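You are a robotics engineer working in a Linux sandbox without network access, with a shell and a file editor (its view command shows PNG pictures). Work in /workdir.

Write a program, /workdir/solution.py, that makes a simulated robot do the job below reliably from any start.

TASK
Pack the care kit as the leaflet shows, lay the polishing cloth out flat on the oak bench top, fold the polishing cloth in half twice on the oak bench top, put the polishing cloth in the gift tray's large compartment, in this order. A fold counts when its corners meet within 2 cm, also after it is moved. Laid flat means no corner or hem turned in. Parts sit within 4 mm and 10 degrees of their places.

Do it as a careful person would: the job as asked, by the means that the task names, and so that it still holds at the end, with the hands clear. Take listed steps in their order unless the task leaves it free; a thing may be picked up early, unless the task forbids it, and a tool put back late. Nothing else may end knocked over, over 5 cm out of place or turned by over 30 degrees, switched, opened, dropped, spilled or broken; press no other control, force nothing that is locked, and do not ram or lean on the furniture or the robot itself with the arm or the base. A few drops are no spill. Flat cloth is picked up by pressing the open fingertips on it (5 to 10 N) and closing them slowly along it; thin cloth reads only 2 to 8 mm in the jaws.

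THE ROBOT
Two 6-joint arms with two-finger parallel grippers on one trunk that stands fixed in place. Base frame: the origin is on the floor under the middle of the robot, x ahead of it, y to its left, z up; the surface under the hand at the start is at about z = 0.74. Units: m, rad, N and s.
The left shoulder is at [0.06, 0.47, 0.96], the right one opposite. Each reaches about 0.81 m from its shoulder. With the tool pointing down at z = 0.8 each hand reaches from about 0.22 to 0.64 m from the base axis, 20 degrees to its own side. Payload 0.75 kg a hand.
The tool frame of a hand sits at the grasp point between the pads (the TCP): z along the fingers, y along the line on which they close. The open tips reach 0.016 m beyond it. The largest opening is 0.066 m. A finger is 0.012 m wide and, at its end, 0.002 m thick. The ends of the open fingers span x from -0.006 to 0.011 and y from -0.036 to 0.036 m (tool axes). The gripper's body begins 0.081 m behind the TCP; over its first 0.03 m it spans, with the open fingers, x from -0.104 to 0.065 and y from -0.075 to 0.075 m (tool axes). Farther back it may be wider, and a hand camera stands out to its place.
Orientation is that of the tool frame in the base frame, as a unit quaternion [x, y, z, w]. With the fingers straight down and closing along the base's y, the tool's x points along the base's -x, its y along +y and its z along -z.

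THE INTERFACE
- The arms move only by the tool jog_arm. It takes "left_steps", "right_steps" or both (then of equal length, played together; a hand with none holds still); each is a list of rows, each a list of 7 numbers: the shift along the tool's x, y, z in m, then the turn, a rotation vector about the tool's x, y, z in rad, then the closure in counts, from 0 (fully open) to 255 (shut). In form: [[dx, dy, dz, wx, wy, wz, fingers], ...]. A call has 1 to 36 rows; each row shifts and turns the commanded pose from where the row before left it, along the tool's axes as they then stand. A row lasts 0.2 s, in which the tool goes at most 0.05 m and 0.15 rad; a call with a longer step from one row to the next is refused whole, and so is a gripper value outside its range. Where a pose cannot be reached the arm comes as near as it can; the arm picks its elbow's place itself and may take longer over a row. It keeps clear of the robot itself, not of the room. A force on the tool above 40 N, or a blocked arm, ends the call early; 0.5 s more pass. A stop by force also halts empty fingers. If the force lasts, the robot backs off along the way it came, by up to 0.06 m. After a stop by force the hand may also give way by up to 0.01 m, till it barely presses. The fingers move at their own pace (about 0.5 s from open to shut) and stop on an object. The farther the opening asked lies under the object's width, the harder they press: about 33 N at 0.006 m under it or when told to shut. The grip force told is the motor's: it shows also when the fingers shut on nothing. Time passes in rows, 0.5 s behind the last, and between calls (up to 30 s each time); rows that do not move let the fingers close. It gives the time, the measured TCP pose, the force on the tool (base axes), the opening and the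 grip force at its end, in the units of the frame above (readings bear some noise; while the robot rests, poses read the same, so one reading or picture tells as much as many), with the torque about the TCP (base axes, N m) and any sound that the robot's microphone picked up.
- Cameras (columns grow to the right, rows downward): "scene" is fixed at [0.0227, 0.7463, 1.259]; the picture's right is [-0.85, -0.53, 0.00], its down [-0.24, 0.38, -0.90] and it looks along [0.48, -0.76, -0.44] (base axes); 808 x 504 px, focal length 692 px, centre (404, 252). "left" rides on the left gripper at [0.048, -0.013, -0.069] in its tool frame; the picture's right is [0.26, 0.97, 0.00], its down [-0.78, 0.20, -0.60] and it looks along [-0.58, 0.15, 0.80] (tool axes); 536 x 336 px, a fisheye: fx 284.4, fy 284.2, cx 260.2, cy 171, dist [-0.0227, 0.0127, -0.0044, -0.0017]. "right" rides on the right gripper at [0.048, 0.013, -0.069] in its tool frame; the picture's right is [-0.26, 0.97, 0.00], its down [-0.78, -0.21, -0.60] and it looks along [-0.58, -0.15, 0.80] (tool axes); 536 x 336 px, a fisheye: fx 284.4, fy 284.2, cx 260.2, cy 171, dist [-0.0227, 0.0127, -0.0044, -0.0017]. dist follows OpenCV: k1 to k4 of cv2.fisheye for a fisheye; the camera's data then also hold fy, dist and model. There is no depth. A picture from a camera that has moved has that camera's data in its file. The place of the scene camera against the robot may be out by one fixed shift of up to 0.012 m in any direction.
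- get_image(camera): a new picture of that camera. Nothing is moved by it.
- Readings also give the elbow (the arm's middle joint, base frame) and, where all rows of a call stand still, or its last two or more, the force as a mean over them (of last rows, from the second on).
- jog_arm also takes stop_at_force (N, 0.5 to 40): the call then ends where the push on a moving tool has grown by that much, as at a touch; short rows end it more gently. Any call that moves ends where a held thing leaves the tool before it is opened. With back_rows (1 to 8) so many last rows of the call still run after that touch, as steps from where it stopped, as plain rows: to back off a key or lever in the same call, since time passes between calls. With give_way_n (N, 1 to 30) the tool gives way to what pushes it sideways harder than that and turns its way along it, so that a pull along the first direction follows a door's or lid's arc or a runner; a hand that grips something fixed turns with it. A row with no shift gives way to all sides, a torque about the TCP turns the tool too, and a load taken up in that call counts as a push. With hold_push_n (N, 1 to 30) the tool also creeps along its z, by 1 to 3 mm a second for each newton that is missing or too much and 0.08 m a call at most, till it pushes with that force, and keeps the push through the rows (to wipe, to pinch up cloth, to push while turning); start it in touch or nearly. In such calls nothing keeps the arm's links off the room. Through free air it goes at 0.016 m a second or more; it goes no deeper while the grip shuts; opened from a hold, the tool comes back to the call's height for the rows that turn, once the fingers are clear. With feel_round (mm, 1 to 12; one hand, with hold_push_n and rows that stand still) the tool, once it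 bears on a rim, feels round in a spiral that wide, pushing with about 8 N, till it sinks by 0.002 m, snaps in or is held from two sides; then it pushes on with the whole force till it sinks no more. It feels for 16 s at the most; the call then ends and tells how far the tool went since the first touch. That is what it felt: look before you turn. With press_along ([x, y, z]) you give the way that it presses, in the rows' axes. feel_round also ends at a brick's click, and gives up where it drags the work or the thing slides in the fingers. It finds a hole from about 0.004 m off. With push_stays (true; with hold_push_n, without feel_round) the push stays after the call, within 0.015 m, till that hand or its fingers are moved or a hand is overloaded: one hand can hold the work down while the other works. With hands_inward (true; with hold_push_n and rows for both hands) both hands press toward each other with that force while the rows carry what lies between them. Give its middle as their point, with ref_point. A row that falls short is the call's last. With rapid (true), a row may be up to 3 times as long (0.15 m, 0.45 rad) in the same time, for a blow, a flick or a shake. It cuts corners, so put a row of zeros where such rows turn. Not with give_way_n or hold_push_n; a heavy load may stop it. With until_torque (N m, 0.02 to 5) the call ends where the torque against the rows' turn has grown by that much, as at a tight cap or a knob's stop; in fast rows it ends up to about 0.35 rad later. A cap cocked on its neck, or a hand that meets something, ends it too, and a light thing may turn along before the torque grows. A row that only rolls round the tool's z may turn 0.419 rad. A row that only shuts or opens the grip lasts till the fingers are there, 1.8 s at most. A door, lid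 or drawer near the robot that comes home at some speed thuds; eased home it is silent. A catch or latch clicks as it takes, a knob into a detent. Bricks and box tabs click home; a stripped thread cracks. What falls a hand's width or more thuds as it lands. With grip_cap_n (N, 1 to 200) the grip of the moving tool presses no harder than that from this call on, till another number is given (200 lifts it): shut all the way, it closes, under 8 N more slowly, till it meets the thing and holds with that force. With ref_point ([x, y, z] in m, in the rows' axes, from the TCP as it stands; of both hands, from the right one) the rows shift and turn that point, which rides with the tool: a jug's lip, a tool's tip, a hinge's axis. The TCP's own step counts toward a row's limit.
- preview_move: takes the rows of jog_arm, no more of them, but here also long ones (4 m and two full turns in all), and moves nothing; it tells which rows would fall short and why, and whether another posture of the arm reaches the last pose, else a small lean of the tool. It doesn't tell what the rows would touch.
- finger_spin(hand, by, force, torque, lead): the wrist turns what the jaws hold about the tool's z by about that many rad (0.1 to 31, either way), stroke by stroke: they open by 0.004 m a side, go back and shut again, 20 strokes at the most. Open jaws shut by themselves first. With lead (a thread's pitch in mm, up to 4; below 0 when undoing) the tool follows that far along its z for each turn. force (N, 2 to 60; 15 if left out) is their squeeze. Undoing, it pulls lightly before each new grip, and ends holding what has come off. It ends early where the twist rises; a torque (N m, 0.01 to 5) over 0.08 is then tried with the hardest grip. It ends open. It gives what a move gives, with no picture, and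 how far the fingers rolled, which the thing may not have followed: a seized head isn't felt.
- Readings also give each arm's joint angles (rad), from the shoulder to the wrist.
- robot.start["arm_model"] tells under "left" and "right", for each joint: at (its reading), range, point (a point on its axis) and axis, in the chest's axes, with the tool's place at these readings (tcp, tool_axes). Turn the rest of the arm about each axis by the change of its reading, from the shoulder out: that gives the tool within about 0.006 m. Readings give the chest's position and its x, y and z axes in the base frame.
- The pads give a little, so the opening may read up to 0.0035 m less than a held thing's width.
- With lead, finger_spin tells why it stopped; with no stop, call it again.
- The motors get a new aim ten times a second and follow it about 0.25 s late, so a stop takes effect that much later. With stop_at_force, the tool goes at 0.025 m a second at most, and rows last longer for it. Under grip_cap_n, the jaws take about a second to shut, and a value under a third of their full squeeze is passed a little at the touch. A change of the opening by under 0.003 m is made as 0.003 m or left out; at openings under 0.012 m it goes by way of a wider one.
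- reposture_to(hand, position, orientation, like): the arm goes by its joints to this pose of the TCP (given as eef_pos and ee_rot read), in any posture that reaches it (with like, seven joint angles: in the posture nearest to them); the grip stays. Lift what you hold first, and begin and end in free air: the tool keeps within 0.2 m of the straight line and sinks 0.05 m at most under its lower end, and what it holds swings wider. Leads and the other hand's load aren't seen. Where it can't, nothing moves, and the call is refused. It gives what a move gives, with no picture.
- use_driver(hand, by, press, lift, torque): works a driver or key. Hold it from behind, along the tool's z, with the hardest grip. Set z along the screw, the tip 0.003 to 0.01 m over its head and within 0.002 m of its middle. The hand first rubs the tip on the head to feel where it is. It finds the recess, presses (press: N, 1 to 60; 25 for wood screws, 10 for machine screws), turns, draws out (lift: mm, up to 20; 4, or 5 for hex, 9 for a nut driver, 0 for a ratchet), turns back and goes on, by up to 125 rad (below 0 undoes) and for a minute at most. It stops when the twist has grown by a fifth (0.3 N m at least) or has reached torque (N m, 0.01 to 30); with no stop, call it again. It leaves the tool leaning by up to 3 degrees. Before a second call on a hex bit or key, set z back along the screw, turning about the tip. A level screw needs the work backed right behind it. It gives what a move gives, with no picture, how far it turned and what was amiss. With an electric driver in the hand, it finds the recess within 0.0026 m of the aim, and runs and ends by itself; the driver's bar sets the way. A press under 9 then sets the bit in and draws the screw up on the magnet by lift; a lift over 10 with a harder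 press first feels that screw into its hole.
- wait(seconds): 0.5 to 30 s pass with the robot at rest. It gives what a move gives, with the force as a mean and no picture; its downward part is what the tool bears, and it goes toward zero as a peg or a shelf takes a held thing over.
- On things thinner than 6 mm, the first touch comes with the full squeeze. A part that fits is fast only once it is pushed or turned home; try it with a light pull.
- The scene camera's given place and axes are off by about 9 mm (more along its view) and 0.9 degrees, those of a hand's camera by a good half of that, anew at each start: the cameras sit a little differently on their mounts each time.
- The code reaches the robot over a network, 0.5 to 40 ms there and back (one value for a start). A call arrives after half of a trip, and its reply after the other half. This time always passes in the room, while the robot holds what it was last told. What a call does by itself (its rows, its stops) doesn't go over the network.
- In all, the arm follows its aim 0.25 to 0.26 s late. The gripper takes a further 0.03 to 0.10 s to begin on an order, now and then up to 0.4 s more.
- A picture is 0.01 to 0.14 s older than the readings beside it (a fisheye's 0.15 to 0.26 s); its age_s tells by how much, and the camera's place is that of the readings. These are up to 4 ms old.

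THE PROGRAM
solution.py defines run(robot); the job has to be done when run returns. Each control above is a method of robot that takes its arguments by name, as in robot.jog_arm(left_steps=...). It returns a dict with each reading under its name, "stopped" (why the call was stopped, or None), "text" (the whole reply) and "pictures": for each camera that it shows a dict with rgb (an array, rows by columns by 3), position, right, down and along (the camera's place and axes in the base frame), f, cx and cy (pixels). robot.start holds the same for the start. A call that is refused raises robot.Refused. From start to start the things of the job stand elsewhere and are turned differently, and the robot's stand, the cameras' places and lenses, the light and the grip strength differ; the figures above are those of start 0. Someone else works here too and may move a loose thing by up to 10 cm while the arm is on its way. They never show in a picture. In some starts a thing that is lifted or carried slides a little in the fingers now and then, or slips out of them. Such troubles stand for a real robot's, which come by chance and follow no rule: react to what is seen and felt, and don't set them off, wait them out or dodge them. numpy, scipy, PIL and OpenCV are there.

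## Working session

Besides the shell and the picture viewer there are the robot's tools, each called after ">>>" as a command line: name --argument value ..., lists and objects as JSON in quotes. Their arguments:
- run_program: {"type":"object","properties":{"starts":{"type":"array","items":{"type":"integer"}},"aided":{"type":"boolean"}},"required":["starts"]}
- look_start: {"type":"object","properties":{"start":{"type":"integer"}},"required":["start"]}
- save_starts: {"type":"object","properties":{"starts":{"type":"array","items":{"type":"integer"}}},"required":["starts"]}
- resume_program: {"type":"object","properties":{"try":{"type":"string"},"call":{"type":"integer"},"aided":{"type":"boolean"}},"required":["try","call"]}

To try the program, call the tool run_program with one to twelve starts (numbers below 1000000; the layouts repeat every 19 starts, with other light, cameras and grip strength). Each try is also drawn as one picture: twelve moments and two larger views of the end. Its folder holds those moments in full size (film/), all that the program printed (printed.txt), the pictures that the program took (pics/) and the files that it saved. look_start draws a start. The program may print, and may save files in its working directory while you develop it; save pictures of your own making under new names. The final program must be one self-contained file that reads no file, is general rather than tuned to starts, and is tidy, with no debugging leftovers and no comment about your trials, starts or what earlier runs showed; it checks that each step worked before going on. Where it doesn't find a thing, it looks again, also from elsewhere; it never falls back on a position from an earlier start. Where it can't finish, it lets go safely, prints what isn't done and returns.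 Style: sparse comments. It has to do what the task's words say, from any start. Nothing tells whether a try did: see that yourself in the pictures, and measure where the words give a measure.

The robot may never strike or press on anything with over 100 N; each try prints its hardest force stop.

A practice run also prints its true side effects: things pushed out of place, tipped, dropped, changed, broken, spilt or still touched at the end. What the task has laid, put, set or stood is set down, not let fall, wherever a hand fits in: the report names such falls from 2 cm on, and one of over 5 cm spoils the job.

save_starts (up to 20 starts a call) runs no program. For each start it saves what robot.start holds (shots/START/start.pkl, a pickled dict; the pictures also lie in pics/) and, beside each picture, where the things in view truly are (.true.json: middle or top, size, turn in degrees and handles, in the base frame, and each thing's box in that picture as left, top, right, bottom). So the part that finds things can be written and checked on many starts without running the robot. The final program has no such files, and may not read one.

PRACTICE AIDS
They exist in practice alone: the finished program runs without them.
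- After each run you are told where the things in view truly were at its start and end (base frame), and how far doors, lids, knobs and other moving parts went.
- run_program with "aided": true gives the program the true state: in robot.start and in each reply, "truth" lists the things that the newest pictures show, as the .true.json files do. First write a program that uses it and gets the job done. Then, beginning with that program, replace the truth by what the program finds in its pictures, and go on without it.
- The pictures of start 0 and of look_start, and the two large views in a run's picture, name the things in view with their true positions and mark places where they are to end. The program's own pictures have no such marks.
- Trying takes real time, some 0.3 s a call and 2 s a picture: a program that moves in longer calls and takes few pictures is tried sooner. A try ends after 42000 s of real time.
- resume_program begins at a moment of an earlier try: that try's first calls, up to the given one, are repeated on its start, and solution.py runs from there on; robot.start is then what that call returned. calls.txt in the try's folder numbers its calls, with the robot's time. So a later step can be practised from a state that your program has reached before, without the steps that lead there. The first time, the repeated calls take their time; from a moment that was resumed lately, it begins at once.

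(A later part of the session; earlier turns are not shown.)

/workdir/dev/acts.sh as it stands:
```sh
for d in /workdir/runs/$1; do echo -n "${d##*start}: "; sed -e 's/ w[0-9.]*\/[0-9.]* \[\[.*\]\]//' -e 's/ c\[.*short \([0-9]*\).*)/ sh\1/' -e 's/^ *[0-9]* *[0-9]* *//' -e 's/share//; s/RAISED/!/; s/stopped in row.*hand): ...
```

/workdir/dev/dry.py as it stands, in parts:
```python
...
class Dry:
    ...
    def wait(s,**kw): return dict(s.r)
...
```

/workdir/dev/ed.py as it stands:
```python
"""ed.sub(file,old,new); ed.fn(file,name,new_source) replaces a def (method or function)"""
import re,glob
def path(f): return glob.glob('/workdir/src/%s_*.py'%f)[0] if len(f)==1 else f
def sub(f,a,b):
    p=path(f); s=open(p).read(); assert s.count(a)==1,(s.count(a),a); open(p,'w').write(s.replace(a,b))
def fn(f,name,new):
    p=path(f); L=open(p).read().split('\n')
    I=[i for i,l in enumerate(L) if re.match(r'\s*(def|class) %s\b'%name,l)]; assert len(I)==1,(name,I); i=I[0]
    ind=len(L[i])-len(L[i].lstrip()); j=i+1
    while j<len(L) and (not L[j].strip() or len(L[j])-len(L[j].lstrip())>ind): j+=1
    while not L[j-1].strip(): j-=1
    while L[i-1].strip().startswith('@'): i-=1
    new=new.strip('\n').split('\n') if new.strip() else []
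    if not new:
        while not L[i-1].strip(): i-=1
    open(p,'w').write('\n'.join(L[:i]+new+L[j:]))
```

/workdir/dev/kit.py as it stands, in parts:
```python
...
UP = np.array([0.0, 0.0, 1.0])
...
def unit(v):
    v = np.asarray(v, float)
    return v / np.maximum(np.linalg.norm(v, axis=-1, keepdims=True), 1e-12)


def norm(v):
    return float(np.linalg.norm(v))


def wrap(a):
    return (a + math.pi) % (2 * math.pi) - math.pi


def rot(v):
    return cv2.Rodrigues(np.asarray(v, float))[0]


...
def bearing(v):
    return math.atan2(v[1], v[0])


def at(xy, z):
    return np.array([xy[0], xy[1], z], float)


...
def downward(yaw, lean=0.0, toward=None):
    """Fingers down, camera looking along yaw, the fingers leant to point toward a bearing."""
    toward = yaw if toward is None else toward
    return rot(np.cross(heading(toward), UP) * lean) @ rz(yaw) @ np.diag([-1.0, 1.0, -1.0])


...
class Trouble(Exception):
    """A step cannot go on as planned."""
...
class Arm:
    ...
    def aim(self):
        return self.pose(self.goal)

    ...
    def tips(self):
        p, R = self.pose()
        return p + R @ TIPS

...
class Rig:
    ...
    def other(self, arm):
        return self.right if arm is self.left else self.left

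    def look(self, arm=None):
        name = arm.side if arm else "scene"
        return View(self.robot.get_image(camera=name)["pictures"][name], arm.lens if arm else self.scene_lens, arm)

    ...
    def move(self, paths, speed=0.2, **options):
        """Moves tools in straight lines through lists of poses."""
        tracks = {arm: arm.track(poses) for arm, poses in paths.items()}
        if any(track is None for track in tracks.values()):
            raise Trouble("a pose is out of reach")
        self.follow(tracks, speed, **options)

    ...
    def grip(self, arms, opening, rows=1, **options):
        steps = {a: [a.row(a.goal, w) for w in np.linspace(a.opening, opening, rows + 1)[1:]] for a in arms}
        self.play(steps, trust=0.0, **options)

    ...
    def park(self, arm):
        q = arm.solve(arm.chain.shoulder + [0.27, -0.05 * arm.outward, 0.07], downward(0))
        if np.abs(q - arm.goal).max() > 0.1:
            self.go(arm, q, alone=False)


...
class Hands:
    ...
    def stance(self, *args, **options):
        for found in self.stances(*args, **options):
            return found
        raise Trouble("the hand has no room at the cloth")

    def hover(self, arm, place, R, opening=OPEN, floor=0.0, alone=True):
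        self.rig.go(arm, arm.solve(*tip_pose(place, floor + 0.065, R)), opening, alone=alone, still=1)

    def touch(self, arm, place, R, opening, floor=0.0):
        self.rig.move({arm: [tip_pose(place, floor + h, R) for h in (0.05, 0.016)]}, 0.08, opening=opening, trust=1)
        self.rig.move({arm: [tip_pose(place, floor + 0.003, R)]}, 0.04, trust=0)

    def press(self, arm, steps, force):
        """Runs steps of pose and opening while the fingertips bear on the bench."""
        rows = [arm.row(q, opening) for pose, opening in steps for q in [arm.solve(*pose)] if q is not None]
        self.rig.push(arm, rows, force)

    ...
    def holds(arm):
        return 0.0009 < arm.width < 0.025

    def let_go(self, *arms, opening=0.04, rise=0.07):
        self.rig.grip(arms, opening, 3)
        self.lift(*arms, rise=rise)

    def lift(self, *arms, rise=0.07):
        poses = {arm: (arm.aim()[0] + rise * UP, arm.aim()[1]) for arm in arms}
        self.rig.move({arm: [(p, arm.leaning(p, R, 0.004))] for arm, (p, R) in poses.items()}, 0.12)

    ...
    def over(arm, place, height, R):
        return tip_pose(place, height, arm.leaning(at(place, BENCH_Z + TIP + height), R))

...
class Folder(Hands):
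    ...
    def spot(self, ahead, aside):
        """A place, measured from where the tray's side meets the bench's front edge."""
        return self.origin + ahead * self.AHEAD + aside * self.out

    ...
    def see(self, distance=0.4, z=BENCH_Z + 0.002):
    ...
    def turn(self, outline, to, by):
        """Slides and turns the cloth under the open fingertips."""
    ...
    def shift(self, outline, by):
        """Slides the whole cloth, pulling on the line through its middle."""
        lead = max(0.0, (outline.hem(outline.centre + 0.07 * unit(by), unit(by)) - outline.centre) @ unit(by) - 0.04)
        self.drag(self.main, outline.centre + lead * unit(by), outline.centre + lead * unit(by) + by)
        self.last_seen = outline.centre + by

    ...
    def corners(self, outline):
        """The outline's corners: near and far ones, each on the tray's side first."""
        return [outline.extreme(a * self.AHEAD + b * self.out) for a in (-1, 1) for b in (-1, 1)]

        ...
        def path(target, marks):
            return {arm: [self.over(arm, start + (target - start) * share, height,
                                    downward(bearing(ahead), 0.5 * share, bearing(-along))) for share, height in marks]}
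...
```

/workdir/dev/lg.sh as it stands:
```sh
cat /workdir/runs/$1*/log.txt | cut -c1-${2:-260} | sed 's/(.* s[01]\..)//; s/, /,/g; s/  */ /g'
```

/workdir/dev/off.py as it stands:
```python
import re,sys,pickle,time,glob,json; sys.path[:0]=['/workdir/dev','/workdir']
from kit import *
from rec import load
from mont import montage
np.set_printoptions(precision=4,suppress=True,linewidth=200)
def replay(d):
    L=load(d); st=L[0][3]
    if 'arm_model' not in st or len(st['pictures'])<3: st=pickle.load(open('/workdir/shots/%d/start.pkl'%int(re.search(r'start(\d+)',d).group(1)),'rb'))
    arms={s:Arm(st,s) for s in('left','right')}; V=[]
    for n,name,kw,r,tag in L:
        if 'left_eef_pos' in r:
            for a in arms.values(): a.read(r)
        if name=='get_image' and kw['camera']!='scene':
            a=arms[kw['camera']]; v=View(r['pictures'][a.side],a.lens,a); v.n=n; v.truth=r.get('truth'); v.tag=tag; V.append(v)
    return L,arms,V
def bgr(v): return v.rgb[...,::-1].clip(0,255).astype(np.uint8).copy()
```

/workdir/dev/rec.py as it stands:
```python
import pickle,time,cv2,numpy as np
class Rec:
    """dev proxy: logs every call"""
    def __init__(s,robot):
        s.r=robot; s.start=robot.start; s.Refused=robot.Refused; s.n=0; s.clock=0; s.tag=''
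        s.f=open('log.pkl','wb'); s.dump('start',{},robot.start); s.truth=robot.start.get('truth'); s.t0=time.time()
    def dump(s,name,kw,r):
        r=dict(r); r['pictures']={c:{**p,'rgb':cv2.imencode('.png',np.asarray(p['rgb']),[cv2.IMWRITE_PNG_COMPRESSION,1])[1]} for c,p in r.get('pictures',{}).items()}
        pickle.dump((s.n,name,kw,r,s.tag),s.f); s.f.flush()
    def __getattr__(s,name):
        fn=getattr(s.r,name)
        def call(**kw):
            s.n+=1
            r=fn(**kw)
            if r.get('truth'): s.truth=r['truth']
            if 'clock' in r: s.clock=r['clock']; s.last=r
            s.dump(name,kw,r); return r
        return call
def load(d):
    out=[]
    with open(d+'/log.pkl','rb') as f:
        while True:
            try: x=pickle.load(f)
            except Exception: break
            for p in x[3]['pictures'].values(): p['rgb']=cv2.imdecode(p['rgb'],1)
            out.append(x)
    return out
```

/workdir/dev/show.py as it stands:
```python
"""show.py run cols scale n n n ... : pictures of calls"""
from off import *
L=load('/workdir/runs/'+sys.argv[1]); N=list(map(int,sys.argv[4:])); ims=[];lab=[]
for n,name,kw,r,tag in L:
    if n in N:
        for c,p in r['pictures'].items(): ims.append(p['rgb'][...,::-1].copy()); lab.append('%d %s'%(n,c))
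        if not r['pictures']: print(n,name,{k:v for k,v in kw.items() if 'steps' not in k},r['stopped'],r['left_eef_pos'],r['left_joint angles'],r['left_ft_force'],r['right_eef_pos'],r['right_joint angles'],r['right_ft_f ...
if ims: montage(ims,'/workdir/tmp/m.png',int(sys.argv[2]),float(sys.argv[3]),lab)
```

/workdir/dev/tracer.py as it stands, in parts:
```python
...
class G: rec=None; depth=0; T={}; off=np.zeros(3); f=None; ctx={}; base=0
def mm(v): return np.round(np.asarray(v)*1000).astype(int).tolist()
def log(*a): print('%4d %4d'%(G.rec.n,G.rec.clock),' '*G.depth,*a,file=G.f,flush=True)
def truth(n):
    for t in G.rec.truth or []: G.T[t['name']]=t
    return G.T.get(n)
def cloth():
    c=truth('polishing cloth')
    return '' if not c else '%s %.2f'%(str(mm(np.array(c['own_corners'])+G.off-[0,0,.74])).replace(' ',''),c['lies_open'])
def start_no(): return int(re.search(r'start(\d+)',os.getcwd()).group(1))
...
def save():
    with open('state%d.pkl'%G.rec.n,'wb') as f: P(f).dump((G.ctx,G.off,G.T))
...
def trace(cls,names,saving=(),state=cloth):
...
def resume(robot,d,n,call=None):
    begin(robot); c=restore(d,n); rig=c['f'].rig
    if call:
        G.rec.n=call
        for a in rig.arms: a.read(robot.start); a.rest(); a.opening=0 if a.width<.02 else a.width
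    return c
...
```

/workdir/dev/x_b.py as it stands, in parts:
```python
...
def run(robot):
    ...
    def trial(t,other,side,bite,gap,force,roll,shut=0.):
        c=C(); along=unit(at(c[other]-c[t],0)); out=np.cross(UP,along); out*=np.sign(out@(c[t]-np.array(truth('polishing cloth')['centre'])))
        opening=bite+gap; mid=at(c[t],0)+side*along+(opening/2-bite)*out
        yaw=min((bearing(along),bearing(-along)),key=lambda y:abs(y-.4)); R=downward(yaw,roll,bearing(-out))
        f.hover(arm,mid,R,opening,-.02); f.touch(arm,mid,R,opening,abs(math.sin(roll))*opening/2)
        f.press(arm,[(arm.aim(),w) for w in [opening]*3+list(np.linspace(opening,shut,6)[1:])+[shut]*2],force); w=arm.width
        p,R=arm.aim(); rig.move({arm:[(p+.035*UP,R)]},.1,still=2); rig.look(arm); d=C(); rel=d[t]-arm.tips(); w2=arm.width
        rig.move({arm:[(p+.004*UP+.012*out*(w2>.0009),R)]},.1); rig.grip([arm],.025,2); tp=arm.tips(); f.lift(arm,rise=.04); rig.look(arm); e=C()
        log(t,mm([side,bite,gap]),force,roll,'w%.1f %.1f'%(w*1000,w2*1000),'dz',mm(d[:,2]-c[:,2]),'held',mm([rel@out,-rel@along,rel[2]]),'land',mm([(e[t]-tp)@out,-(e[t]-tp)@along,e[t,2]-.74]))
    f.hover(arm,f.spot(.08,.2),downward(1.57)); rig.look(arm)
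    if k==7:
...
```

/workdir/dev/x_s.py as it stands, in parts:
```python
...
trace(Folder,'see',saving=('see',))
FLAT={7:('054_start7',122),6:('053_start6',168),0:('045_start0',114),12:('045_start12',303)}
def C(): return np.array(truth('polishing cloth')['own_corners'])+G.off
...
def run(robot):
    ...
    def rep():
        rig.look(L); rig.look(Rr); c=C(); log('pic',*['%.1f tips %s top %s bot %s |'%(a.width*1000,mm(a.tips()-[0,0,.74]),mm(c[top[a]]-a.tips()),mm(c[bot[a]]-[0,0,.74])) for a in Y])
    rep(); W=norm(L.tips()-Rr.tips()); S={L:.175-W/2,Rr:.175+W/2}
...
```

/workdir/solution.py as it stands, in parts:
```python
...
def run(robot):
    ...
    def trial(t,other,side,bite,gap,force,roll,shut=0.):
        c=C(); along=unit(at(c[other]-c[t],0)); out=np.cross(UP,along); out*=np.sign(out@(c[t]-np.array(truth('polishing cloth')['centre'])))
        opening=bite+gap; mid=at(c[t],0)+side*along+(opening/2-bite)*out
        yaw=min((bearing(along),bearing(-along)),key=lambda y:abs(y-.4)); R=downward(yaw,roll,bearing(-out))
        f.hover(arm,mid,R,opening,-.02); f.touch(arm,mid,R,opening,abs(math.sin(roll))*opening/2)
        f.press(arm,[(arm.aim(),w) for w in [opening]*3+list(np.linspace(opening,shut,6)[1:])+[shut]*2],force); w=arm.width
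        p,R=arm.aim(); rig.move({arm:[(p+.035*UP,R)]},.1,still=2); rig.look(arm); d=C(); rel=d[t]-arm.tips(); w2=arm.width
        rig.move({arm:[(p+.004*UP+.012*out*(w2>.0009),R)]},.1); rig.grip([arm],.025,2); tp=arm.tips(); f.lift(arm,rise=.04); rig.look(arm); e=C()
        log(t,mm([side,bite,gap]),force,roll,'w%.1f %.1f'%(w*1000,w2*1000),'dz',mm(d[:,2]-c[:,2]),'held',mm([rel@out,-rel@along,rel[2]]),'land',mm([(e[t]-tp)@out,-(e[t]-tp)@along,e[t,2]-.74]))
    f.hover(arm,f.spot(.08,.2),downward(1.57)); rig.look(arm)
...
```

>>> resume_program --try "057_start12" --call 380 --aided true

```text
start 12: the program ran to its end; ended at 864 s after 108 calls; force stops 0; side effects: care basket was pushed out of place; picture: runs/059_start12/film.png
truly, at the start (base frame, m): silver dip jar middle [0.455, 0.251, 0.772], turned -118.0 degrees; gem wash bottle middle [0.636, 0.231, 0.755], turned -93.0 degrees; rouge stick middle [0.391, 0.206, 0.769], turned 108.0 degrees; polish stick middle [0.277, 0.283, 0.772], turned 47.0 degrees; buffing block middle [0.34, 0.315, 0.768], turned -17.0 degrees; polishing cloth middle [0.513, -0.402, 0.759], its own corners [[0.621, -0.333, 0.781], [0.442, -0.305, 0.745], [0.402, -0.459, 0.745], [0.583, -0.478, 0.747]], 41% lying open; oak bench top top [0.645, 0.085, 0.74], turned -90.0 degrees; gift tray's large compartment top [0.396, 0.085, 0.745], turned -90.0 degrees; care goods board middle [0.44, 0.265, 0.744], turned -90.0 degrees; gift tray middle [0.43, 0.085, 0.753], turned -90.0 degrees; small basket middle [0.51, -0.4, 0.77], turned -105.0 degrees
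truly, at the end (base frame, m): silver dip jar middle [0.455, 0.251, 0.772], turned -118.0 degrees; gem wash bottle middle [0.636, 0.231, 0.755], turned -93.0 degrees; rouge stick middle [0.391, 0.215, 0.776], turned 104.0 degrees; polish stick middle [0.277, 0.283, 0.772], turned 47.0 degrees; buffing block middle [0.34, 0.316, 0.768], turned -17.0 degrees; polishing cloth middle [0.315, -0.191, 0.745], its own corners [[0.248, -0.047, 0.745], [0.288, -0.321, 0.741], [0.283, -0.323, 0.745], [0.25, -0.058, 0.744]], 44% lying open; oak bench top top [0.645, 0.085, 0.74], turned -90.0 degrees; gift tray's large compartment top [0.391, 0.099, 0.745], turned -93.0 degrees; gift tray middle [0.426, 0.097, 0.753], turned -93.0 degrees; care goods board middle [0.44, 0.265, 0.744], turned -90.0 degrees
```

```bash
cd /workdir && sh dev/lg.sh 058; sh dev/lg.sh 059
```

```text
 134 278 3 [12,8,8] 3 0 w2.8 0.0 dz [0,0,0,-5] held [2,12,-36] land [3,12,1]
 144 288 3 [12,14,8] 3 0 w4.7 0.0 dz [0,0,0,0] held [5,10,-37] land [5,10,1]
 149 305 stopped stopped in row 3 (right hand): the held thing left the tool; the commanded pose is now the measured 
 149 305 EXC Stopped('stopped in row 3 (right hand): the held thing left the tool; the commanded pose is now the measured one') [('run',22),('trial',14),('move',584),('follow',68),('follow',577),('play',555)]
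 392 744 3 [18,7,8] 1 0 w2.2 2.2 dz [2,0,0,38] held [0,19,-3] land [7,17,2]
 402 754 3 [18,7,8] 4 0 w9.4 0.0 dz [-3,0,-1,2] held [14,18,-34] land [3,21,4]
 412 766 3 [18,12,8] 1 0 w0.0 0.0 dz [0,0,0,0] held [5,18,-38] land [7,18,4]
 422 774 3 [18,12,8] 4 0 w20.3 0.0 dz [0,0,0,0] held [0,18,-43] land [0,18,4]
 432 785 3 [18,18,8] 2 0 w4.7 0.0 dz [1,0,0,1] held [5,21,-32] land [6,22,5]
 442 809 2 [18,7,8] 1 0 w0.0 0.0 dz [0,0,1,0] held [6,19,-41] land [5,19,6]
 452 822 2 [18,7,8] 4 0 w0.0 0.0 dz [0,0,0,0] held [4,18,-40] land [5,18,6]
 462 834 2 [18,12,8] 1 0 w0.0 0.0 dz [0,0,1,0] held [10,18,-38] land [8,17,6]
 472 845 2 [18,12,8] 4 0 w0.0 0.0 dz [0,0,-1,0] held [10,19,-40] land [7,17,5]
 482 856 2 [18,18,8] 2 0 w7.2 1.7 dz [0,0,41,0] held [0,16,-1] land [1,17,5]
 488 864 see@482 share 0.41 c[325,-183] short 93 w39.7/66.0 [[252,-44,5],[292,-318,1],[287,-320,5],[254,-55,4]] 0.44
```

```bash
cd /workdir/dev && cat > a.py <<'E'
from rec import load
L=load('/workdir/runs/059_start12'); t=0
for n,name,kw,r,tag in L:
    if 'hold_push_n' in kw: print(n,kw['hold_push_n'],round(r['clock']-t,1),r['stopped'],r['right_width'],r['right_grasp_force'],r['right_eef_pos'][2],z,r['right_ft_force'],r['text'].split('chest axes')[-1][55:300].replace('\n',' '))
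    t=r.get('clock',t); z=r.get('right_eef_pos',[0,0,0])[2]
E
python3 a.py; python3 - <<'E'
from ed import *
sub('/workdir/dev/x_b.py',"p,R=arm.aim(); rig.move({arm:[(p+.035*UP,R)]},.1,still=2);","""p,R=arm.aim()
        for _ in range(2):
            with contextlib.suppress(Stopped): rig.move({arm:[(p+.035*UP,R)]},.1,still=2); break
       """)
sub('/workdir/dev/x_b.py',"        rig.move({arm:[(p+.004*UP+.012*out*(w2>.0009),R)]},.1); rig","        with contextlib.suppress(Stopped): rig.move({arm:[(p+.004*UP+.012*out*(w2>.0009),R)]},.1)\n        rig")
E
cp x_b.py ../solution.py
```

```text
386 1 2.9 None 0.0022 32.2 0.7566 0.757 [0.2, -0.9, 6.5] 
396 4 1.8 stopped in row 5 (right hand): the held thing left the tool; the commanded pose is now the measured one 0.0094 0.1 0.7564 0.7565 [-1.3, -3.1, 2.9] 1.0]] stopped in row 5 (right hand): the held thing left the tool; the commanded pose is now the measured one
406 1 4.1 None 0.0 25.2 0.7567 0.7568 [-3.9, -7.4, 5.9] 
416 4 0.7 None 0.0203 0.1 0.7616 0.7616 [1.9, 2.4, 4.8] 
426 2 2.4 stopped in row 7 (right hand): the held thing left the tool; the commanded pose is now the measured one 0.0047 0.1 0.7565 0.7568 [-2.2, -1.9, 1.2] 1.0]] stopped in row 7 (right hand): the held thing left the tool; the commanded pose is now the measured one
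436 1 9.6 None 0.0 25.1 0.7597 0.7594 [-3.1, -1.9, 7.2] 
446 4 4.0 None 0.0 25.4 0.7595 0.7596 [3.9, 2.1, 11.1] .0001, 1.0]]
456 1 3.4 None 0.0 25.4 0.7594 0.7594 [3.7, 2.1, 7.5] .0001, 1.0]]
466 4 3.7 None 0.0 25.5 0.7592 0.7595 [-1.1, -0.4, 11.3] .0001, 1.0]]
476 2 2.9 None 0.0072 18.3 0.7598 0.7593 [-0.8, -0.8, 7.3] .0002, 1.0]]
```

>>> resume_program --try "054_start7" --call 122 --aided true

```text
start 7: the program ran to its end; ended at 453 s after 127 calls; force stops 0; side effects: care basket was pushed out of place; picture: runs/060_start7/film.png
truly, at the start (base frame, m): silver dip jar middle [0.443, 0.265, 0.772], turned -90.0 degrees; gem wash bottle middle [0.558, 0.294, 0.786], turned 25.0 degrees; rouge stick middle [0.544, 0.214, 0.772], turned -174.0 degrees; polish stick middle [0.38, 0.206, 0.77], turned 6.0 degrees; buffing block middle [0.326, 0.265, 0.771], turned -90.0 degrees; polishing cloth middle [0.691, -0.315, 0.759], its own corners [[0.796, -0.241, 0.781], [0.616, -0.22, 0.745], [0.582, -0.377, 0.745], [0.764, -0.387, 0.747]], 40% lying open; oak bench top top [0.645, 0.085, 0.74], turned -90.0 degrees; gift tray's large compartment top [0.396, 0.085, 0.745], turned -90.0 degrees; teal t-shirt middle [0.627, 0.63, 0.766], its own corners (two of the hem, then the upper outer ends) [[0.604, 0.685, 0.746], [0.651, 0.66, 0.742], [0.593, 0.621, 0.741], [0.773, 0.632, 0.747]], the middle of its top edge [0.665, 0.591, 0.742], 20% lying open; gift tray middle [0.43, 0.085, 0.753], turned -90.0 degrees
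truly, at the end (base frame, m): silver dip jar middle [0.443, 0.265, 0.772], turned -90.0 degrees; gem wash bottle middle [0.558, 0.294, 0.786], turned 25.0 degrees; rouge stick middle [0.544, 0.214, 0.772], turned -174.0 degrees; polish stick middle [0.38, 0.206, 0.77], turned 6.0 degrees; buffing block middle [0.326, 0.265, 0.771], turned -90.0 degrees; polishing cloth middle [0.406, -0.228, 0.742], its own corners [[0.504, -0.405, 0.741], [0.579, -0.139, 0.747], [0.314, -0.062, 0.745], [0.247, -0.324, 0.759]], 99% lying open; oak bench top top [0.645, 0.085, 0.74], turned -90.0 degrees; gift tray's large compartment top [0.396, 0.085, 0.745], turned -90.0 degrees; gift tray middle [0.43, 0.085, 0.753], turned -90.0 degrees; care kit leaflet middle [0.776, 0.091, 0.873], turned -93.0 degrees; care goods board middle [0.44, 0.265, 0.744], turned -90.0 degrees; small basket middle [0.718, -0.477, 0.77], turned -90.0 degrees; teal t-shirt middle [0.627, 0.63, 0.766], its own corners (two of the hem, then the upper outer ends) [[0.604, 0.685, 0.746], [0.651, 0.66, 0.742], [0.593, 0.621, 0.741], [0.773, 0.632, 0.747]], the middle of its top edge [0.665, 0.591, 0.742], 20% lying open
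```

```bash
cd /workdir && sh dev/lg.sh 060 | cut -c1-120
```

```text
 134 279 3 [12,8,8] 3 0 w0.0 0.0 dz [0,0,0,-5] held [3,12,-41] land [4,12,1]
 139 296 stopped stopped in row 3 (right hand): the held thing left the tool; the commanded pose is now the measured 
 145 300 3 [12,14,8] 3 0 w1.9 0.0 dz [0,0,1,0] held [4,10,-34] land [7,12,1]
 150 319 stopped stopped in row 3 (right hand): the held thing left the tool; the commanded pose is now the measured 
 156 323 3 [12,14,8] 10 0 w3.7 0.0 dz [0,0,0,0] held [4,9,-34] land [6,10,1]
 166 339 3 [12,20,8] 3 0 w3.4 1.5 dz [0,0,-1,42] held [-1,8,1] land [7,17,20]
 176 354 3 [12,20,8] 10 0 w8.4 8.1 dz [0,0,0,39] held [-2,10,19] land [11,11,21]
 181 365 stopped stopped in row 3 (right hand): the held thing left the tool; the commanded pose is now the measured 
 187 369 0 [12,8,8] 5 0.12 w2.2 0.0 dz [0,0,0,-4] held [5,11,-37] land [13,10,1]
 192 381 stopped stopped in row 4 (right hand): the held thing left the tool; the commanded pose is now the measured 
 198 385 0 [12,14,8] 5 0.12 w6.8 0.0 dz [0,0,0,-4] held [7,10,-37] land [5,8,1]
 208 396 0 [12,14,8] 5 0.25 w0.0 0.0 dz [0,0,0,0] held [1,12,-38] land [2,12,1]
 213 409 stopped stopped in row 4 (right hand): the held thing left the tool; the commanded pose is now the measured 
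 219 413 0 [12,20,8] 5 0.12 w7.4 0.0 dz [0,0,0,-1] held [7,8,-38] land [19,7,1]
 229 424 0 [12,20,8] 5 0.25 w0.0 0.0 dz [0,0,0,0] held [2,14,-38] land [4,12,1]
 239 442 1 [12,14,8] 5 -0.1 w5.9 1.5 dz [0,28,-1,6] held [1,12,1] land [9,10,11]
 249 453 1 [12,20,8] 5 -0.1 w1.5 1.5 dz [0,30,0,0] held [0,13,9] land [11,11,7]
 249 453 EXC Trouble('a pose is out of reach') [('run',26),('trial',12),('hover',1694),('go',660)]
```

```bash
cd /workdir
cat > dev/x_c.py <<'E'
import sys; sys.path[:0]=['/workdir/dev']
from tracer import *
trace(Folder,'see',saving=('see',))
FLAT={7:('054_start7',122),6:('053_start6',168),0:('045_start0',114),12:('045_start12',303)}
def C(): return np.array(truth('polishing cloth')['own_corners'])+G.off
def M(): return np.array(truth('polishing cloth')['centre'])+G.off
def nip(f,arm,t,other,yaw0,alone=True,bites=(.014,.017,.02,.023,.026),side=.013,floor=0.):
    rig=f.rig
    for bite in bites:
        c=C(); along=unit(at(c[other]-c[t],0)); out=np.cross(UP,along); out*=np.sign(out@(c[t]-M()))
        opening=bite+.008; mid=at(c[t],0)+side*along+(opening/2-bite)*out
        yaw=min((bearing(along),bearing(-along)),key=lambda y:abs(wrap(y-yaw0))); _,R=f.stance(arm,[mid],[yaw],opening); R=rot(np.cross(out,UP)*.1)@R
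        f.hover(arm,mid,R,opening,-.02,alone); f.touch(arm,mid,R,opening,.001+floor)
        f.press(arm,[(arm.aim(),w) for w in [opening]*3+list(np.linspace(opening,0,6)[1:])+[0]*2],5); w=arm.width
        p,R=arm.aim()
        for _ in range(2):
            with contextlib.suppress(Stopped): rig.move({arm:[(p+.02*UP,R)]},.1,opening=0.,still=2); break
        rig.look(arm); d=C(); rel=d[t]-arm.tips()
        log('nip',arm.side,t,mm(bite),'w%.1f %.1f'%(w*1000,arm.width*1000),'dz',mm(d[:,2]-c[:,2]),'held',mm([rel@out,-rel@along,rel[2]]))
        if f.holds(arm): return yaw
    raise Trouble('no nip')
@guarded
def run(robot):
  k=start_no(); c=resume(robot,*FLAT[k]); f=c['f']; rig=f.rig; L,Rr=f.helper,f.main; f.tail=f.AHEAD
  for cyc in range(2):
    o=f.see(); by=f.spot(.15,.175)-o.centre
    if norm(by)>.012 or abs(o.yaw())>.06: f.turn(o,f.spot(.15,.175),-o.yaw()); o=f.see()
    n0,n1,f0,f1=f.corners(o)
    I={n:int(np.argmin(np.linalg.norm(C()[:,:2]-p[:2],axis=1))) for n,p in dict(n0=n0,n1=n1,f0=f0,f1=f1).items()}
    top={L:I['n0'],Rr:I['n1']}; bot={L:I['f0'],Rr:I['f1']}
    Y={a:nip(f,a,top[a],top[rig.other(a)],y,a is L) for a,y in ((L,-1.57),(Rr,1.57))}
    def rep(s):
        rig.look(L); rig.look(Rr); c=C()
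        if s: log(s,*['%.1f tips %s top %s bot %s |'%(a.width*1000,mm(a.tips()-[0,0,.74]),mm(c[top[a]]-a.tips()),mm(c[bot[a]]-[0,0,.74])) for a in Y])
    def miss(): c=C(); log('miss',*[mm(c[top[a]]-c[bot[a]]) for a in Y])
    rig.move({a:[f.over(a,a.tips(),.17,downward(Y[a]))] for a in Y},.12,still=2); rep('up')
    for back,h in ((.08,.1),(.03,.04),(.008,.014)):
        c=C(); rig.move({a:[f.over(a,a.tips()+c[bot[a]]-c[top[a]]-back*f.AHEAD,h,downward(Y[a]))] for a in Y},.1,trust=1); rep('on' if h!=.04 else '')
    rig.grip(list(Y),.022,3); f.lift(L,Rr,rise=.05); G.rec.wait(seconds=2); rep('off'); miss(); save()
    rig.park(L); f.last_seen=f.spot(.12,.17)
    for a in Y:
        y=nip(f,Rr,top[a],top[rig.other(a)],1.57,bites=(.008,.011,.014,.017,.02),floor=.002); c=C()
        rig.move({Rr:[f.over(Rr,Rr.tips()+c[bot[a]]-c[top[a]]-.004*f.AHEAD,h,downward(y)) for h in (.022,.01)]},.08,trust=1)
        f.let_go(Rr,opening=.02,rise=.04); rig.look(Rr); miss()
    f.see(.3)
    if cyc: break
    rig.park(Rr)
    Y={a:nip(f,a,top[a],top[rig.other(a)],y,a is L,bites=(.011,.014,.017,.02),floor=.002) for a,y in ((L,-1.57),(Rr,1.57))}
    rig.move({a:[f.over(a,a.tips()-s*f.AHEAD,h,downward(Y[a])) for s,h in ((.03,.06),(.1,.09),(.16,.04),(.17,.02))] for a in Y},.1); rep('back')
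    f.let_go(L,Rr,opening=.02); o=f.see(); f.shift(o,.14*f.AHEAD)
E
cp dev/x_c.py solution.py
```

```text
(no output)
```

>>> resume_program --try "054_start7" --call 122 --aided true

```text
start 7: the program ran to its end; ended at 320 s after 31 calls; force stops 0; side effects: care basket was pushed out of place; care cloth is still touched; picture: runs/061_start7/film.png
truly, at the start (base frame, m): silver dip jar middle [0.443, 0.265, 0.772], turned -90.0 degrees; gem wash bottle middle [0.558, 0.294, 0.786], turned 25.0 degrees; rouge stick middle [0.544, 0.214, 0.772], turned -174.0 degrees; polish stick middle [0.38, 0.206, 0.77], turned 6.0 degrees; buffing block middle [0.326, 0.265, 0.771], turned -90.0 degrees; polishing cloth middle [0.691, -0.315, 0.759], its own corners [[0.796, -0.241, 0.781], [0.616, -0.22, 0.745], [0.582, -0.377, 0.745], [0.764, -0.387, 0.747]], 40% lying open; oak bench top top [0.645, 0.085, 0.74], turned -90.0 degrees; gift tray's large compartment top [0.396, 0.085, 0.745], turned -90.0 degrees; teal t-shirt middle [0.627, 0.63, 0.766], its own corners (two of the hem, then the upper outer ends) [[0.604, 0.685, 0.746], [0.651, 0.66, 0.742], [0.593, 0.621, 0.741], [0.773, 0.632, 0.747]], the middle of its top edge [0.665, 0.591, 0.742], 20% lying open; gift tray middle [0.43, 0.085, 0.753], turned -90.0 degrees
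truly, at the end (base frame, m): silver dip jar middle [0.443, 0.265, 0.772], turned -90.0 degrees; gem wash bottle middle [0.558, 0.294, 0.786], turned 25.0 degrees; rouge stick middle [0.544, 0.214, 0.772], turned -174.0 degrees; polish stick middle [0.38, 0.206, 0.77], turned 6.0 degrees; buffing block middle [0.326, 0.265, 0.771], turned -90.0 degrees; polishing cloth middle [0.383, -0.206, 0.742], its own corners [[0.512, -0.361, 0.741], [0.531, -0.085, 0.745], [0.274, -0.074, 0.75], [0.235, -0.331, 0.739]], 97% lying open; oak bench top top [0.645, 0.085, 0.74], turned -90.0 degrees; gift tray's large compartment top [0.396, 0.085, 0.745], turned -90.0 degrees; gift tray middle [0.43, 0.085, 0.753], turned -90.0 degrees; care goods board middle [0.44, 0.265, 0.744], turned -90.0 degrees
```

>>> resume_program --try "045_start0" --call 114 --aided true

```text
start 0: the program ran to its end; ended at 325 s after 41 calls; force stops 0; side effects: care basket was pushed out of place; care cloth is still touched; picture: runs/062_start0/film.png
truly, at the start (base frame, m): silver dip jar middle [0.445, 0.251, 0.772], turned 136.0 degrees; gem wash bottle middle [0.594, 0.18, 0.755], turned -173.0 degrees; rouge stick middle [0.316, 0.266, 0.78], turned 77.0 degrees; polish stick middle [0.387, 0.24, 0.78], turned 2.0 degrees; buffing block middle [0.367, 0.295, 0.771], turned 167.0 degrees; polishing cloth middle [0.572, -0.428, 0.759], its own corners [[0.676, -0.353, 0.781], [0.496, -0.334, 0.745], [0.464, -0.491, 0.745], [0.646, -0.5, 0.747]], 40% lying open; oak bench top top [0.645, 0.085, 0.74], turned -90.0 degrees; gift tray's large compartment top [0.396, 0.085, 0.745], turned -90.0 degrees; care goods board middle [0.44, 0.265, 0.744],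 turned -90.0 degrees; gift tray middle [0.43, 0.085, 0.753], turned -90.0 degrees; care kit leaflet middle [0.77, 0.198, 0.873], turned -87.0 degrees
truly, at the end (base frame, m): silver dip jar middle [0.445, 0.251, 0.772], turned 136.0 degrees; gem wash bottle middle [0.594, 0.18, 0.755], turned -173.0 degrees; rouge stick middle [0.316, 0.266, 0.78], turned 77.0 degrees; polish stick middle [0.387, 0.24, 0.78], turned 2.0 degrees; buffing block middle [0.367, 0.295, 0.771], turned 167.0 degrees; polishing cloth middle [0.382, -0.206, 0.742], its own corners [[0.517, -0.357, 0.741], [0.528, -0.08, 0.741], [0.257, -0.081, 0.749], [0.238, -0.335, 0.741]], 98% lying open; oak bench top top [0.645, 0.085, 0.74], turned -90.0 degrees; gift tray's large compartment top [0.396, 0.085, 0.745], turned -90.0 degrees; gift tray middle [0.43, 0.085, 0.753], turned -90.0 degrees; care goods board middle [0.44, 0.265, 0.744], turned -90.0 degrees
```

```bash
cd /workdir && (sh dev/lg.sh 061; sh dev/lg.sh 062) | sed 's/stopped in row.*hand)://; s/; the comm.*//' | cut -c1-150
```

```text
 128 273 see@122 share 0.92 c[412,-199] short 13 w40.0/66.0 [[555,-339,1],[547,-67,5],[275,-65,5],[282,-341,6]] 0.98
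 135 293 nip left 2 14 w6.5 1.5 dz [0,0,5,-1] held [0,1,-5]
 141 304 nip right 3 14 w0.0 0.0 dz [0,0,0,-4] held [15,14,-24]
 147 312 nip right 3 17 w0.0 0.0 dz [0,0,0,0] held [17,12,-28]
 153 319 nip right 3 20 w0.0 0.0 dz [0,0,0,-2] held [20,12,-29]
 153 319 EXC Trouble('the hand has no room at the cloth') [('run',31),('nip',12),('stance',1691)]
 120 260 see@114 share 0.92 c[430,-226] short 13 w40.4/65.7 [[585,-351,1],[553,-78,1],[278,-107,1],[309,-374,1]] 0.99
 131 279 see@125 share 0.92 c[414,-199] short 15 w40.4/65.7 [[560,-335,1],[549,-64,1],[271,-69,1],[284,-337,1]] 0.98
 137 296 nip left 2 14 w3.0 2.0 dz [0,0,6,0] held [11,3,-11]
 143 310 nip right 3 14 w0.0 0.0 dz [0,0,2,0] held [16,14,-28]
 149 317 nip right 3 17 w0.0 0.0 dz [0,0,0,0] held [19,12,-27]
 155 324 nip right 3 20 w0.0 0.0 dz [0,0,0,0] held [24,12,-27]
 155 324 EXC Trouble('the hand has no room at the cloth') [('run',31),('nip',12),('stance',1691)]
```

```bash
cd /workdir/dev && python3 - <<'E'
from ed import *
p='/workdir/dev/x_c.py'
sub(p,"bites=(.014,.017,.02,.023,.026),side=.013","bites=(.02,.022,.024,.027,.03,.033),side=.015")
sub(p,"; R=rot(np.cross(out,UP)*.1)@R","")
sub(p,"f.press(arm,[(arm.aim(),w) for w in","f.press(arm,[((arm.aim()[0]-(opening-w)/2*out,R),w) for w in")
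E
cp x_c.py ../solution.py
```

```text
(no output)
```

>>> resume_program --try "054_start7" --call 122 --aided true

```text
start 7: the program ran to its end; ended at 301 s after 25 calls; force stops 0; side effects: care basket was pushed out of place; care cloth is still touched; picture: runs/063_start7/film.png
truly, at the start (base frame, m): silver dip jar middle [0.443, 0.265, 0.772], turned -90.0 degrees; gem wash bottle middle [0.558, 0.294, 0.786], turned 25.0 degrees; rouge stick middle [0.544, 0.214, 0.772], turned -174.0 degrees; polish stick middle [0.38, 0.206, 0.77], turned 6.0 degrees; buffing block middle [0.326, 0.265, 0.771], turned -90.0 degrees; polishing cloth middle [0.691, -0.315, 0.759], its own corners [[0.796, -0.241, 0.781], [0.616, -0.22, 0.745], [0.582, -0.377, 0.745], [0.764, -0.387, 0.747]], 40% lying open; oak bench top top [0.645, 0.085, 0.74], turned -90.0 degrees; gift tray's large compartment top [0.396, 0.085, 0.745], turned -90.0 degrees; teal t-shirt middle [0.627, 0.63, 0.766], its own corners (two of the hem, then the upper outer ends) [[0.604, 0.685, 0.746], [0.651, 0.66, 0.742], [0.593, 0.621, 0.741], [0.773, 0.632, 0.747]], the middle of its top edge [0.665, 0.591, 0.742], 20% lying open; gift tray middle [0.43, 0.085, 0.753], turned -90.0 degrees
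truly, at the end (base frame, m): silver dip jar middle [0.443, 0.265, 0.772], turned -90.0 degrees; gem wash bottle middle [0.558, 0.294, 0.786], turned 25.0 degrees; rouge stick middle [0.544, 0.214, 0.772], turned -174.0 degrees; polish stick middle [0.38, 0.206, 0.77], turned 6.0 degrees; buffing block middle [0.326, 0.265, 0.771], turned -90.0 degrees; polishing cloth middle [0.405, -0.194, 0.744], its own corners [[0.55, -0.334, 0.741], [0.536, -0.058, 0.745], [0.304, -0.067, 0.766], [0.27, -0.327, 0.741]], 93% lying open; oak bench top top [0.645, 0.085, 0.74], turned -90.0 degrees; gift tray's large compartment top [0.396, 0.085, 0.745], turned -90.0 degrees; gift tray middle [0.43, 0.085, 0.753], turned -90.0 degrees; care goods board middle [0.44, 0.265, 0.744], turned -90.0 degrees
```

>>> resume_program --try "045_start0" --call 114 --aided true

```text
start 0: the program ran to its end; ended at 387 s after 99 calls; force stops 0; side effects: care basket was pushed out of place; picture: runs/064_start0/film.png
truly, at the start (base frame, m): silver dip jar middle [0.445, 0.251, 0.772], turned 136.0 degrees; gem wash bottle middle [0.594, 0.18, 0.755], turned -173.0 degrees; rouge stick middle [0.316, 0.266, 0.78], turned 77.0 degrees; polish stick middle [0.387, 0.24, 0.78], turned 2.0 degrees; buffing block middle [0.367, 0.295, 0.771], turned 167.0 degrees; polishing cloth middle [0.572, -0.428, 0.759], its own corners [[0.676, -0.353, 0.781], [0.496, -0.334, 0.745], [0.464, -0.491, 0.745], [0.646, -0.5, 0.747]], 40% lying open; oak bench top top [0.645, 0.085, 0.74], turned -90.0 degrees; gift tray's large compartment top [0.396, 0.085, 0.745], turned -90.0 degrees; care goods board middle [0.44, 0.265, 0.744], turned -90.0 degrees; gift tray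 middle [0.43, 0.085, 0.753], turned -90.0 degrees; care kit leaflet middle [0.77, 0.198, 0.873], turned -87.0 degrees
truly, at the end (base frame, m): silver dip jar middle [0.445, 0.251, 0.772], turned 136.0 degrees; gem wash bottle middle [0.594, 0.18, 0.755], turned -173.0 degrees; rouge stick middle [0.316, 0.266, 0.78], turned 77.0 degrees; polish stick middle [0.387, 0.24, 0.78], turned 2.0 degrees; buffing block middle [0.367, 0.295, 0.771], turned 167.0 degrees; polishing cloth middle [0.418, -0.235, 0.743], its own corners [[0.504, -0.359, 0.741], [0.445, -0.088, 0.741], [0.478, -0.098, 0.749], [0.505, -0.363, 0.753]], 54% lying open; oak bench top top [0.645, 0.085, 0.74], turned -90.0 degrees; gift tray's large compartment top [0.396, 0.085, 0.745], turned -90.0 degrees; care goods board middle [0.44, 0.265, 0.744], turned -90.0 degrees
```

```bash
cd /workdir && sed -i 's|s/  \*/ /g|s/  */ /g; s/stopped in row.*hand)://; s/; the comm.*//|' dev/lg.sh && (sh dev/lg.sh 063; sh dev/lg.sh 064) | cut -c1-150
```

```text
 128 273 see@122 share 0.92 c[411,-199] short 12 w40.0/66.0 [[555,-339,1],[547,-67,5],[275,-65,5],[282,-341,6]] 0.98
 134 285 nip left 2 20 w0.0 0.0 dz [0,0,1,-2] held [20,16,-14]
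 139 293 stopped  the held thing left the tool
 141 294 nip left 2 22 w1.5 0.0 dz [0,0,1,0] held [13,23,-15]
 147 301 nip left 2 24 w2.5 2.5 dz [0,0,19,-3] held [0,11,3]
 147 301 EXC Trouble('there is no free way for the right arm') [('run',31),('nip',13),('hover',1694),('go',667)]
 120 260 see@114 share 0.92 c[430,-226] short 12 w40.4/65.7 [[585,-351,1],[553,-78,1],[278,-107,1],[309,-374,1]] 0.99
 131 278 see@125 share 0.92 c[414,-198] short 14 w40.4/65.7 [[559,-334,1],[549,-64,1],[271,-69,1],[284,-338,1]] 0.98
 137 291 nip left 2 20 w1.6 1.6 dz [0,0,22,1] held [1,16,6]
 142 303 stopped  the held thing left the tool
 144 305 nip right 3 20 w0.0 0.0 dz [0,0,0,0] held [14,14,-18]
 150 312 nip right 3 22 w2.0 2.0 dz [0,0,0,29] held [-2,10,3]
 153 315 up 1.6 tips [291,-83,150] top [-2,15,4] bot [464,-82,1] | 2.0 tips [312,-321,171] top [1,-9,4] bot [476,-357,1] |
 156 317 on 1.6 tips [378,-101,95] top [-3,16,2] bot [461,-83,1] | 2.0 tips [390,-342,97] top [1,-11,3] bot [481,-357,1] |
 162 320 on 1.6 tips [453,-101,19] top [-5,16,-2] bot [451,-84,1] | 1.6 tips [476,-342,16] top [0,-13,2] bot [504,-355,1] |
 167 325 off 21.7 tips [468,-87,55] top [8,-14,-53] bot [451,-87,1] | 21.5 tips [480,-363,61] top [25,5,-54] bot [505,-358,1] |
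 167 325 miss [25,-13,1] [0,0,6]
 174 338 nip right 2 8 w0.0 0.0 dz [0,0,0,1] held [12,19,-4]
 180 345 nip right 2 11 w0.0 0.0 dz [0,0,-1,0] held [9,14,-4]
 186 353 nip right 2 14 w0.0 0.0 dz [0,0,0,0] held [11,15,-4]
 192 360 nip right 2 17 w3.6 1.7 dz [0,0,5,-1] held [-1,18,-5]
 196 364 miss [17,5,8] [11,20,6]
 202 372 nip right 3 8 w2.0 2.0 dz [0,0,0,4] held [-1,11,6]
 206 376 miss [33,-10,8] [1,-4,12]
 212 384 see@206 share 0.52 c[427,-232] short 76 w21.7/65.9 [[509,-357,1],[450,-86,1],[483,-96,9],[510,-361,13]] 0.54
 213 387 EXC Trouble('the hand has no room at the cloth') [('run',48),('nip',12),('stance',1691)]
```

```bash
cd /workdir && python3 dev/show.py 064_start0 4 0.75 153 156 159 162 167 166 210 161; ls runs/064_start0/film | head -20
```

```text
00_250s.png
01_264s.png
02_264s.png
03_279s.png
04_297s.png
05_315s.png
06_315s.png
07_332s.png
08_352s.png
09_371s.png
10_371s.png
11_387s.png
```

View /workdir/tmp/m.png

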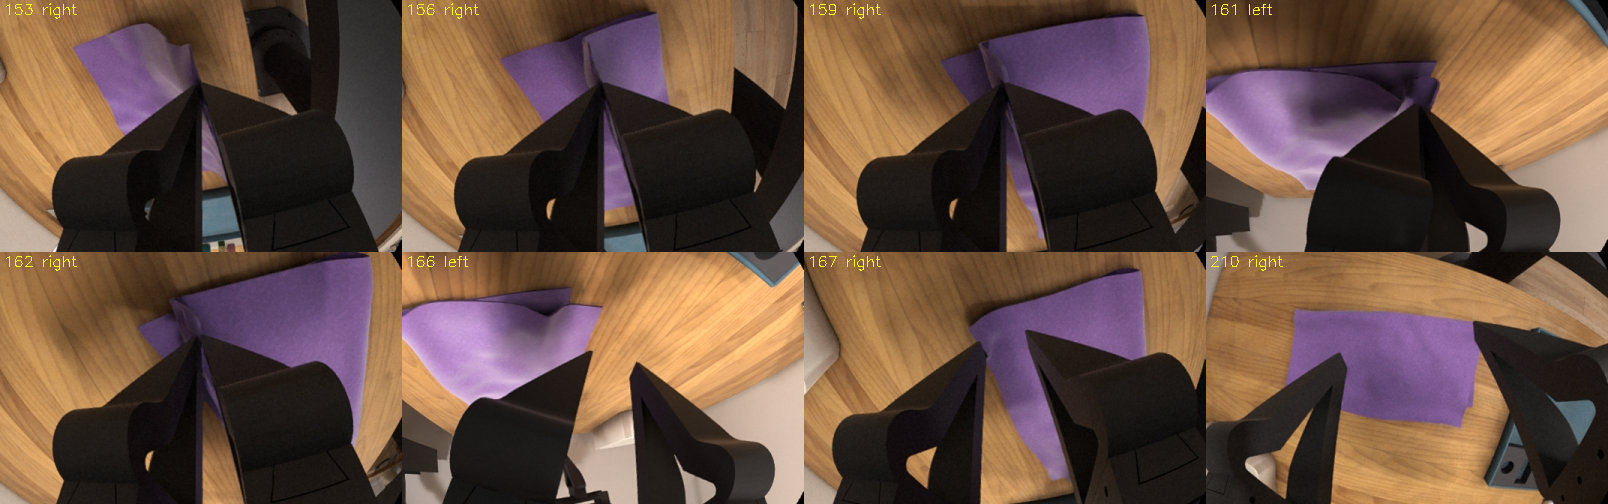

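```bash
cd /workdir
grep -v "^ *[0-9]* *[0-9]* *\(recover\|move_basket\)" runs/053_start1/log.txt | head -8 | sed 's/(.* s[01]\..)//; s/, /,/g; s/  */ /g' | cut -c1-170; python3 dev/show.py 053_start1 4 0.7 18 21 22 23 24 25 26 28 30 32 97 99 101 168 | cut -c1-250
```

```text
 7 12 see@0 share 0.44 c[582,-382] short 71 w65.9/65.9 [[696,-345,41],[529,-274,5],[453,-414,5],[624,-477,7]] 0.41
 26 61 draw_out@7 w65.9/40.0 [[538,-125,12],[365,-115,7],[361,-285,5],[528,-270,5]] 0.37
 32 70 see@26 share 0.41 c[452,-195] short 78 w65.9/65.9 [[538,-125,12],[365,-115,7],[361,-285,5],[528,-270,5]] 0.37
 59 97 see@52 share 0.41 c[452,-196] short 77 w65.9/65.9 [[538,-125,12],[365,-115,7],[361,-285,5],[528,-270,5]] 0.37
 86 124 see@79 share 0.41 c[451,-196] short 78 w65.9/65.9 [[538,-125,12],[365,-115,7],[361,-285,5],[528,-270,5]] 0.37
 90 136 take_middle@86 w65.9/4.3 [[535,-128,5],[365,-116,10],[354,-285,5],[529,-267,5]] 0.37
 95 149 trail@90 w65.9/40.0 [[493,-156,17],[564,-179,29],[462,-222,31],[476,-138,5]] 0.31
 101 158 see@95 share 0.34 c[543,-216] short 122 w65.9/65.9 [[493,-156,17],[564,-179,29],[462,-222,31],[476,-138,5]] 0.31
18 jog_arm {} None [0.3357, 0.4188, 1.0295] [0.192, -0.271, 0.0, 1.962, -0.012, 1.422, 0.134] [10.5, -3.4, 4.2] [0.408, -0.4866, 1.0394] [-0.005, 0.145, 0.0, 1.484, -0.075, 1.787, -0.241] [-12.2, -0.7, -5.0] 
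21 jog_arm {} None [0.3357, 0.4188, 1.0295] [0.192, -0.271, 0.0, 1.962, -0.012, 1.422, 0.134] [9.7, -1.8, 4.8] [0.4491, -0.46, 0.7819] [-0.19, 0.504, 0.0, 1.943, 0.593, 0.838, -2.175] [3.0, -0.8, 3.8] 
22 jog_arm {} None [0.3357, 0.4188, 1.0295] [0.192, -0.271, 0.0, 1.962, -0.012, 1.422, 0.134] [10.0, -2.9, 4.4] [0.4501, -0.4618, 0.77] [-0.19, 0.532, 0.0, 1.944, 0.604, 0.803, -2.194] [-0.2, 0.3, 6.3] 1.0]]
23 jog_arm {'hold_push_n': 5, 'press_along': [0.3894112477228132, 5.312163304815905e-06, 0.9210639934981405]} None [0.3357, 0.4189, 1.0295] [0.192, -0.272, 0.0, 1.962, -0.012, 1.422, 0.134] [9.8, -3.0, 3.6] [0.4521, -0.4613, 0.7693] [-0.19, 0.536, 0.
24 jog_arm {} None [0.3356, 0.4189, 1.0295] [0.192, -0.272, 0.0, 1.962, -0.012, 1.422, 0.134] [10.8, -2.5, 4.5] [0.4509, -0.1303, 0.77] [0.586, 0.709, 0.0, 1.576, 0.552, 0.688, -1.37] [-10.1, -8.2, 9.8] 1.0]]
25 jog_arm {} None [0.3357, 0.4189, 1.0295] [0.192, -0.272, 0.0, 1.962, -0.012, 1.422, 0.134] [11.0, -3.0, 4.7] [0.4512, -0.1288, 0.7679] [0.588, 0.716, 0.0, 1.571, 0.557, 0.682, -1.368] [-10.4, -6.7, 6.7] 
26 jog_arm {} None [0.3356, 0.4189, 1.0295] [0.192, -0.272, 0.0, 1.962, -0.012, 1.422, 0.134] [10.3, -2.8, 4.0] [0.4474, -0.1263, 0.8318] [0.593, 0.59, 0.0, 1.55, 0.487, 0.826, -1.272] [-1.0, 0.5, -8.0] 
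```

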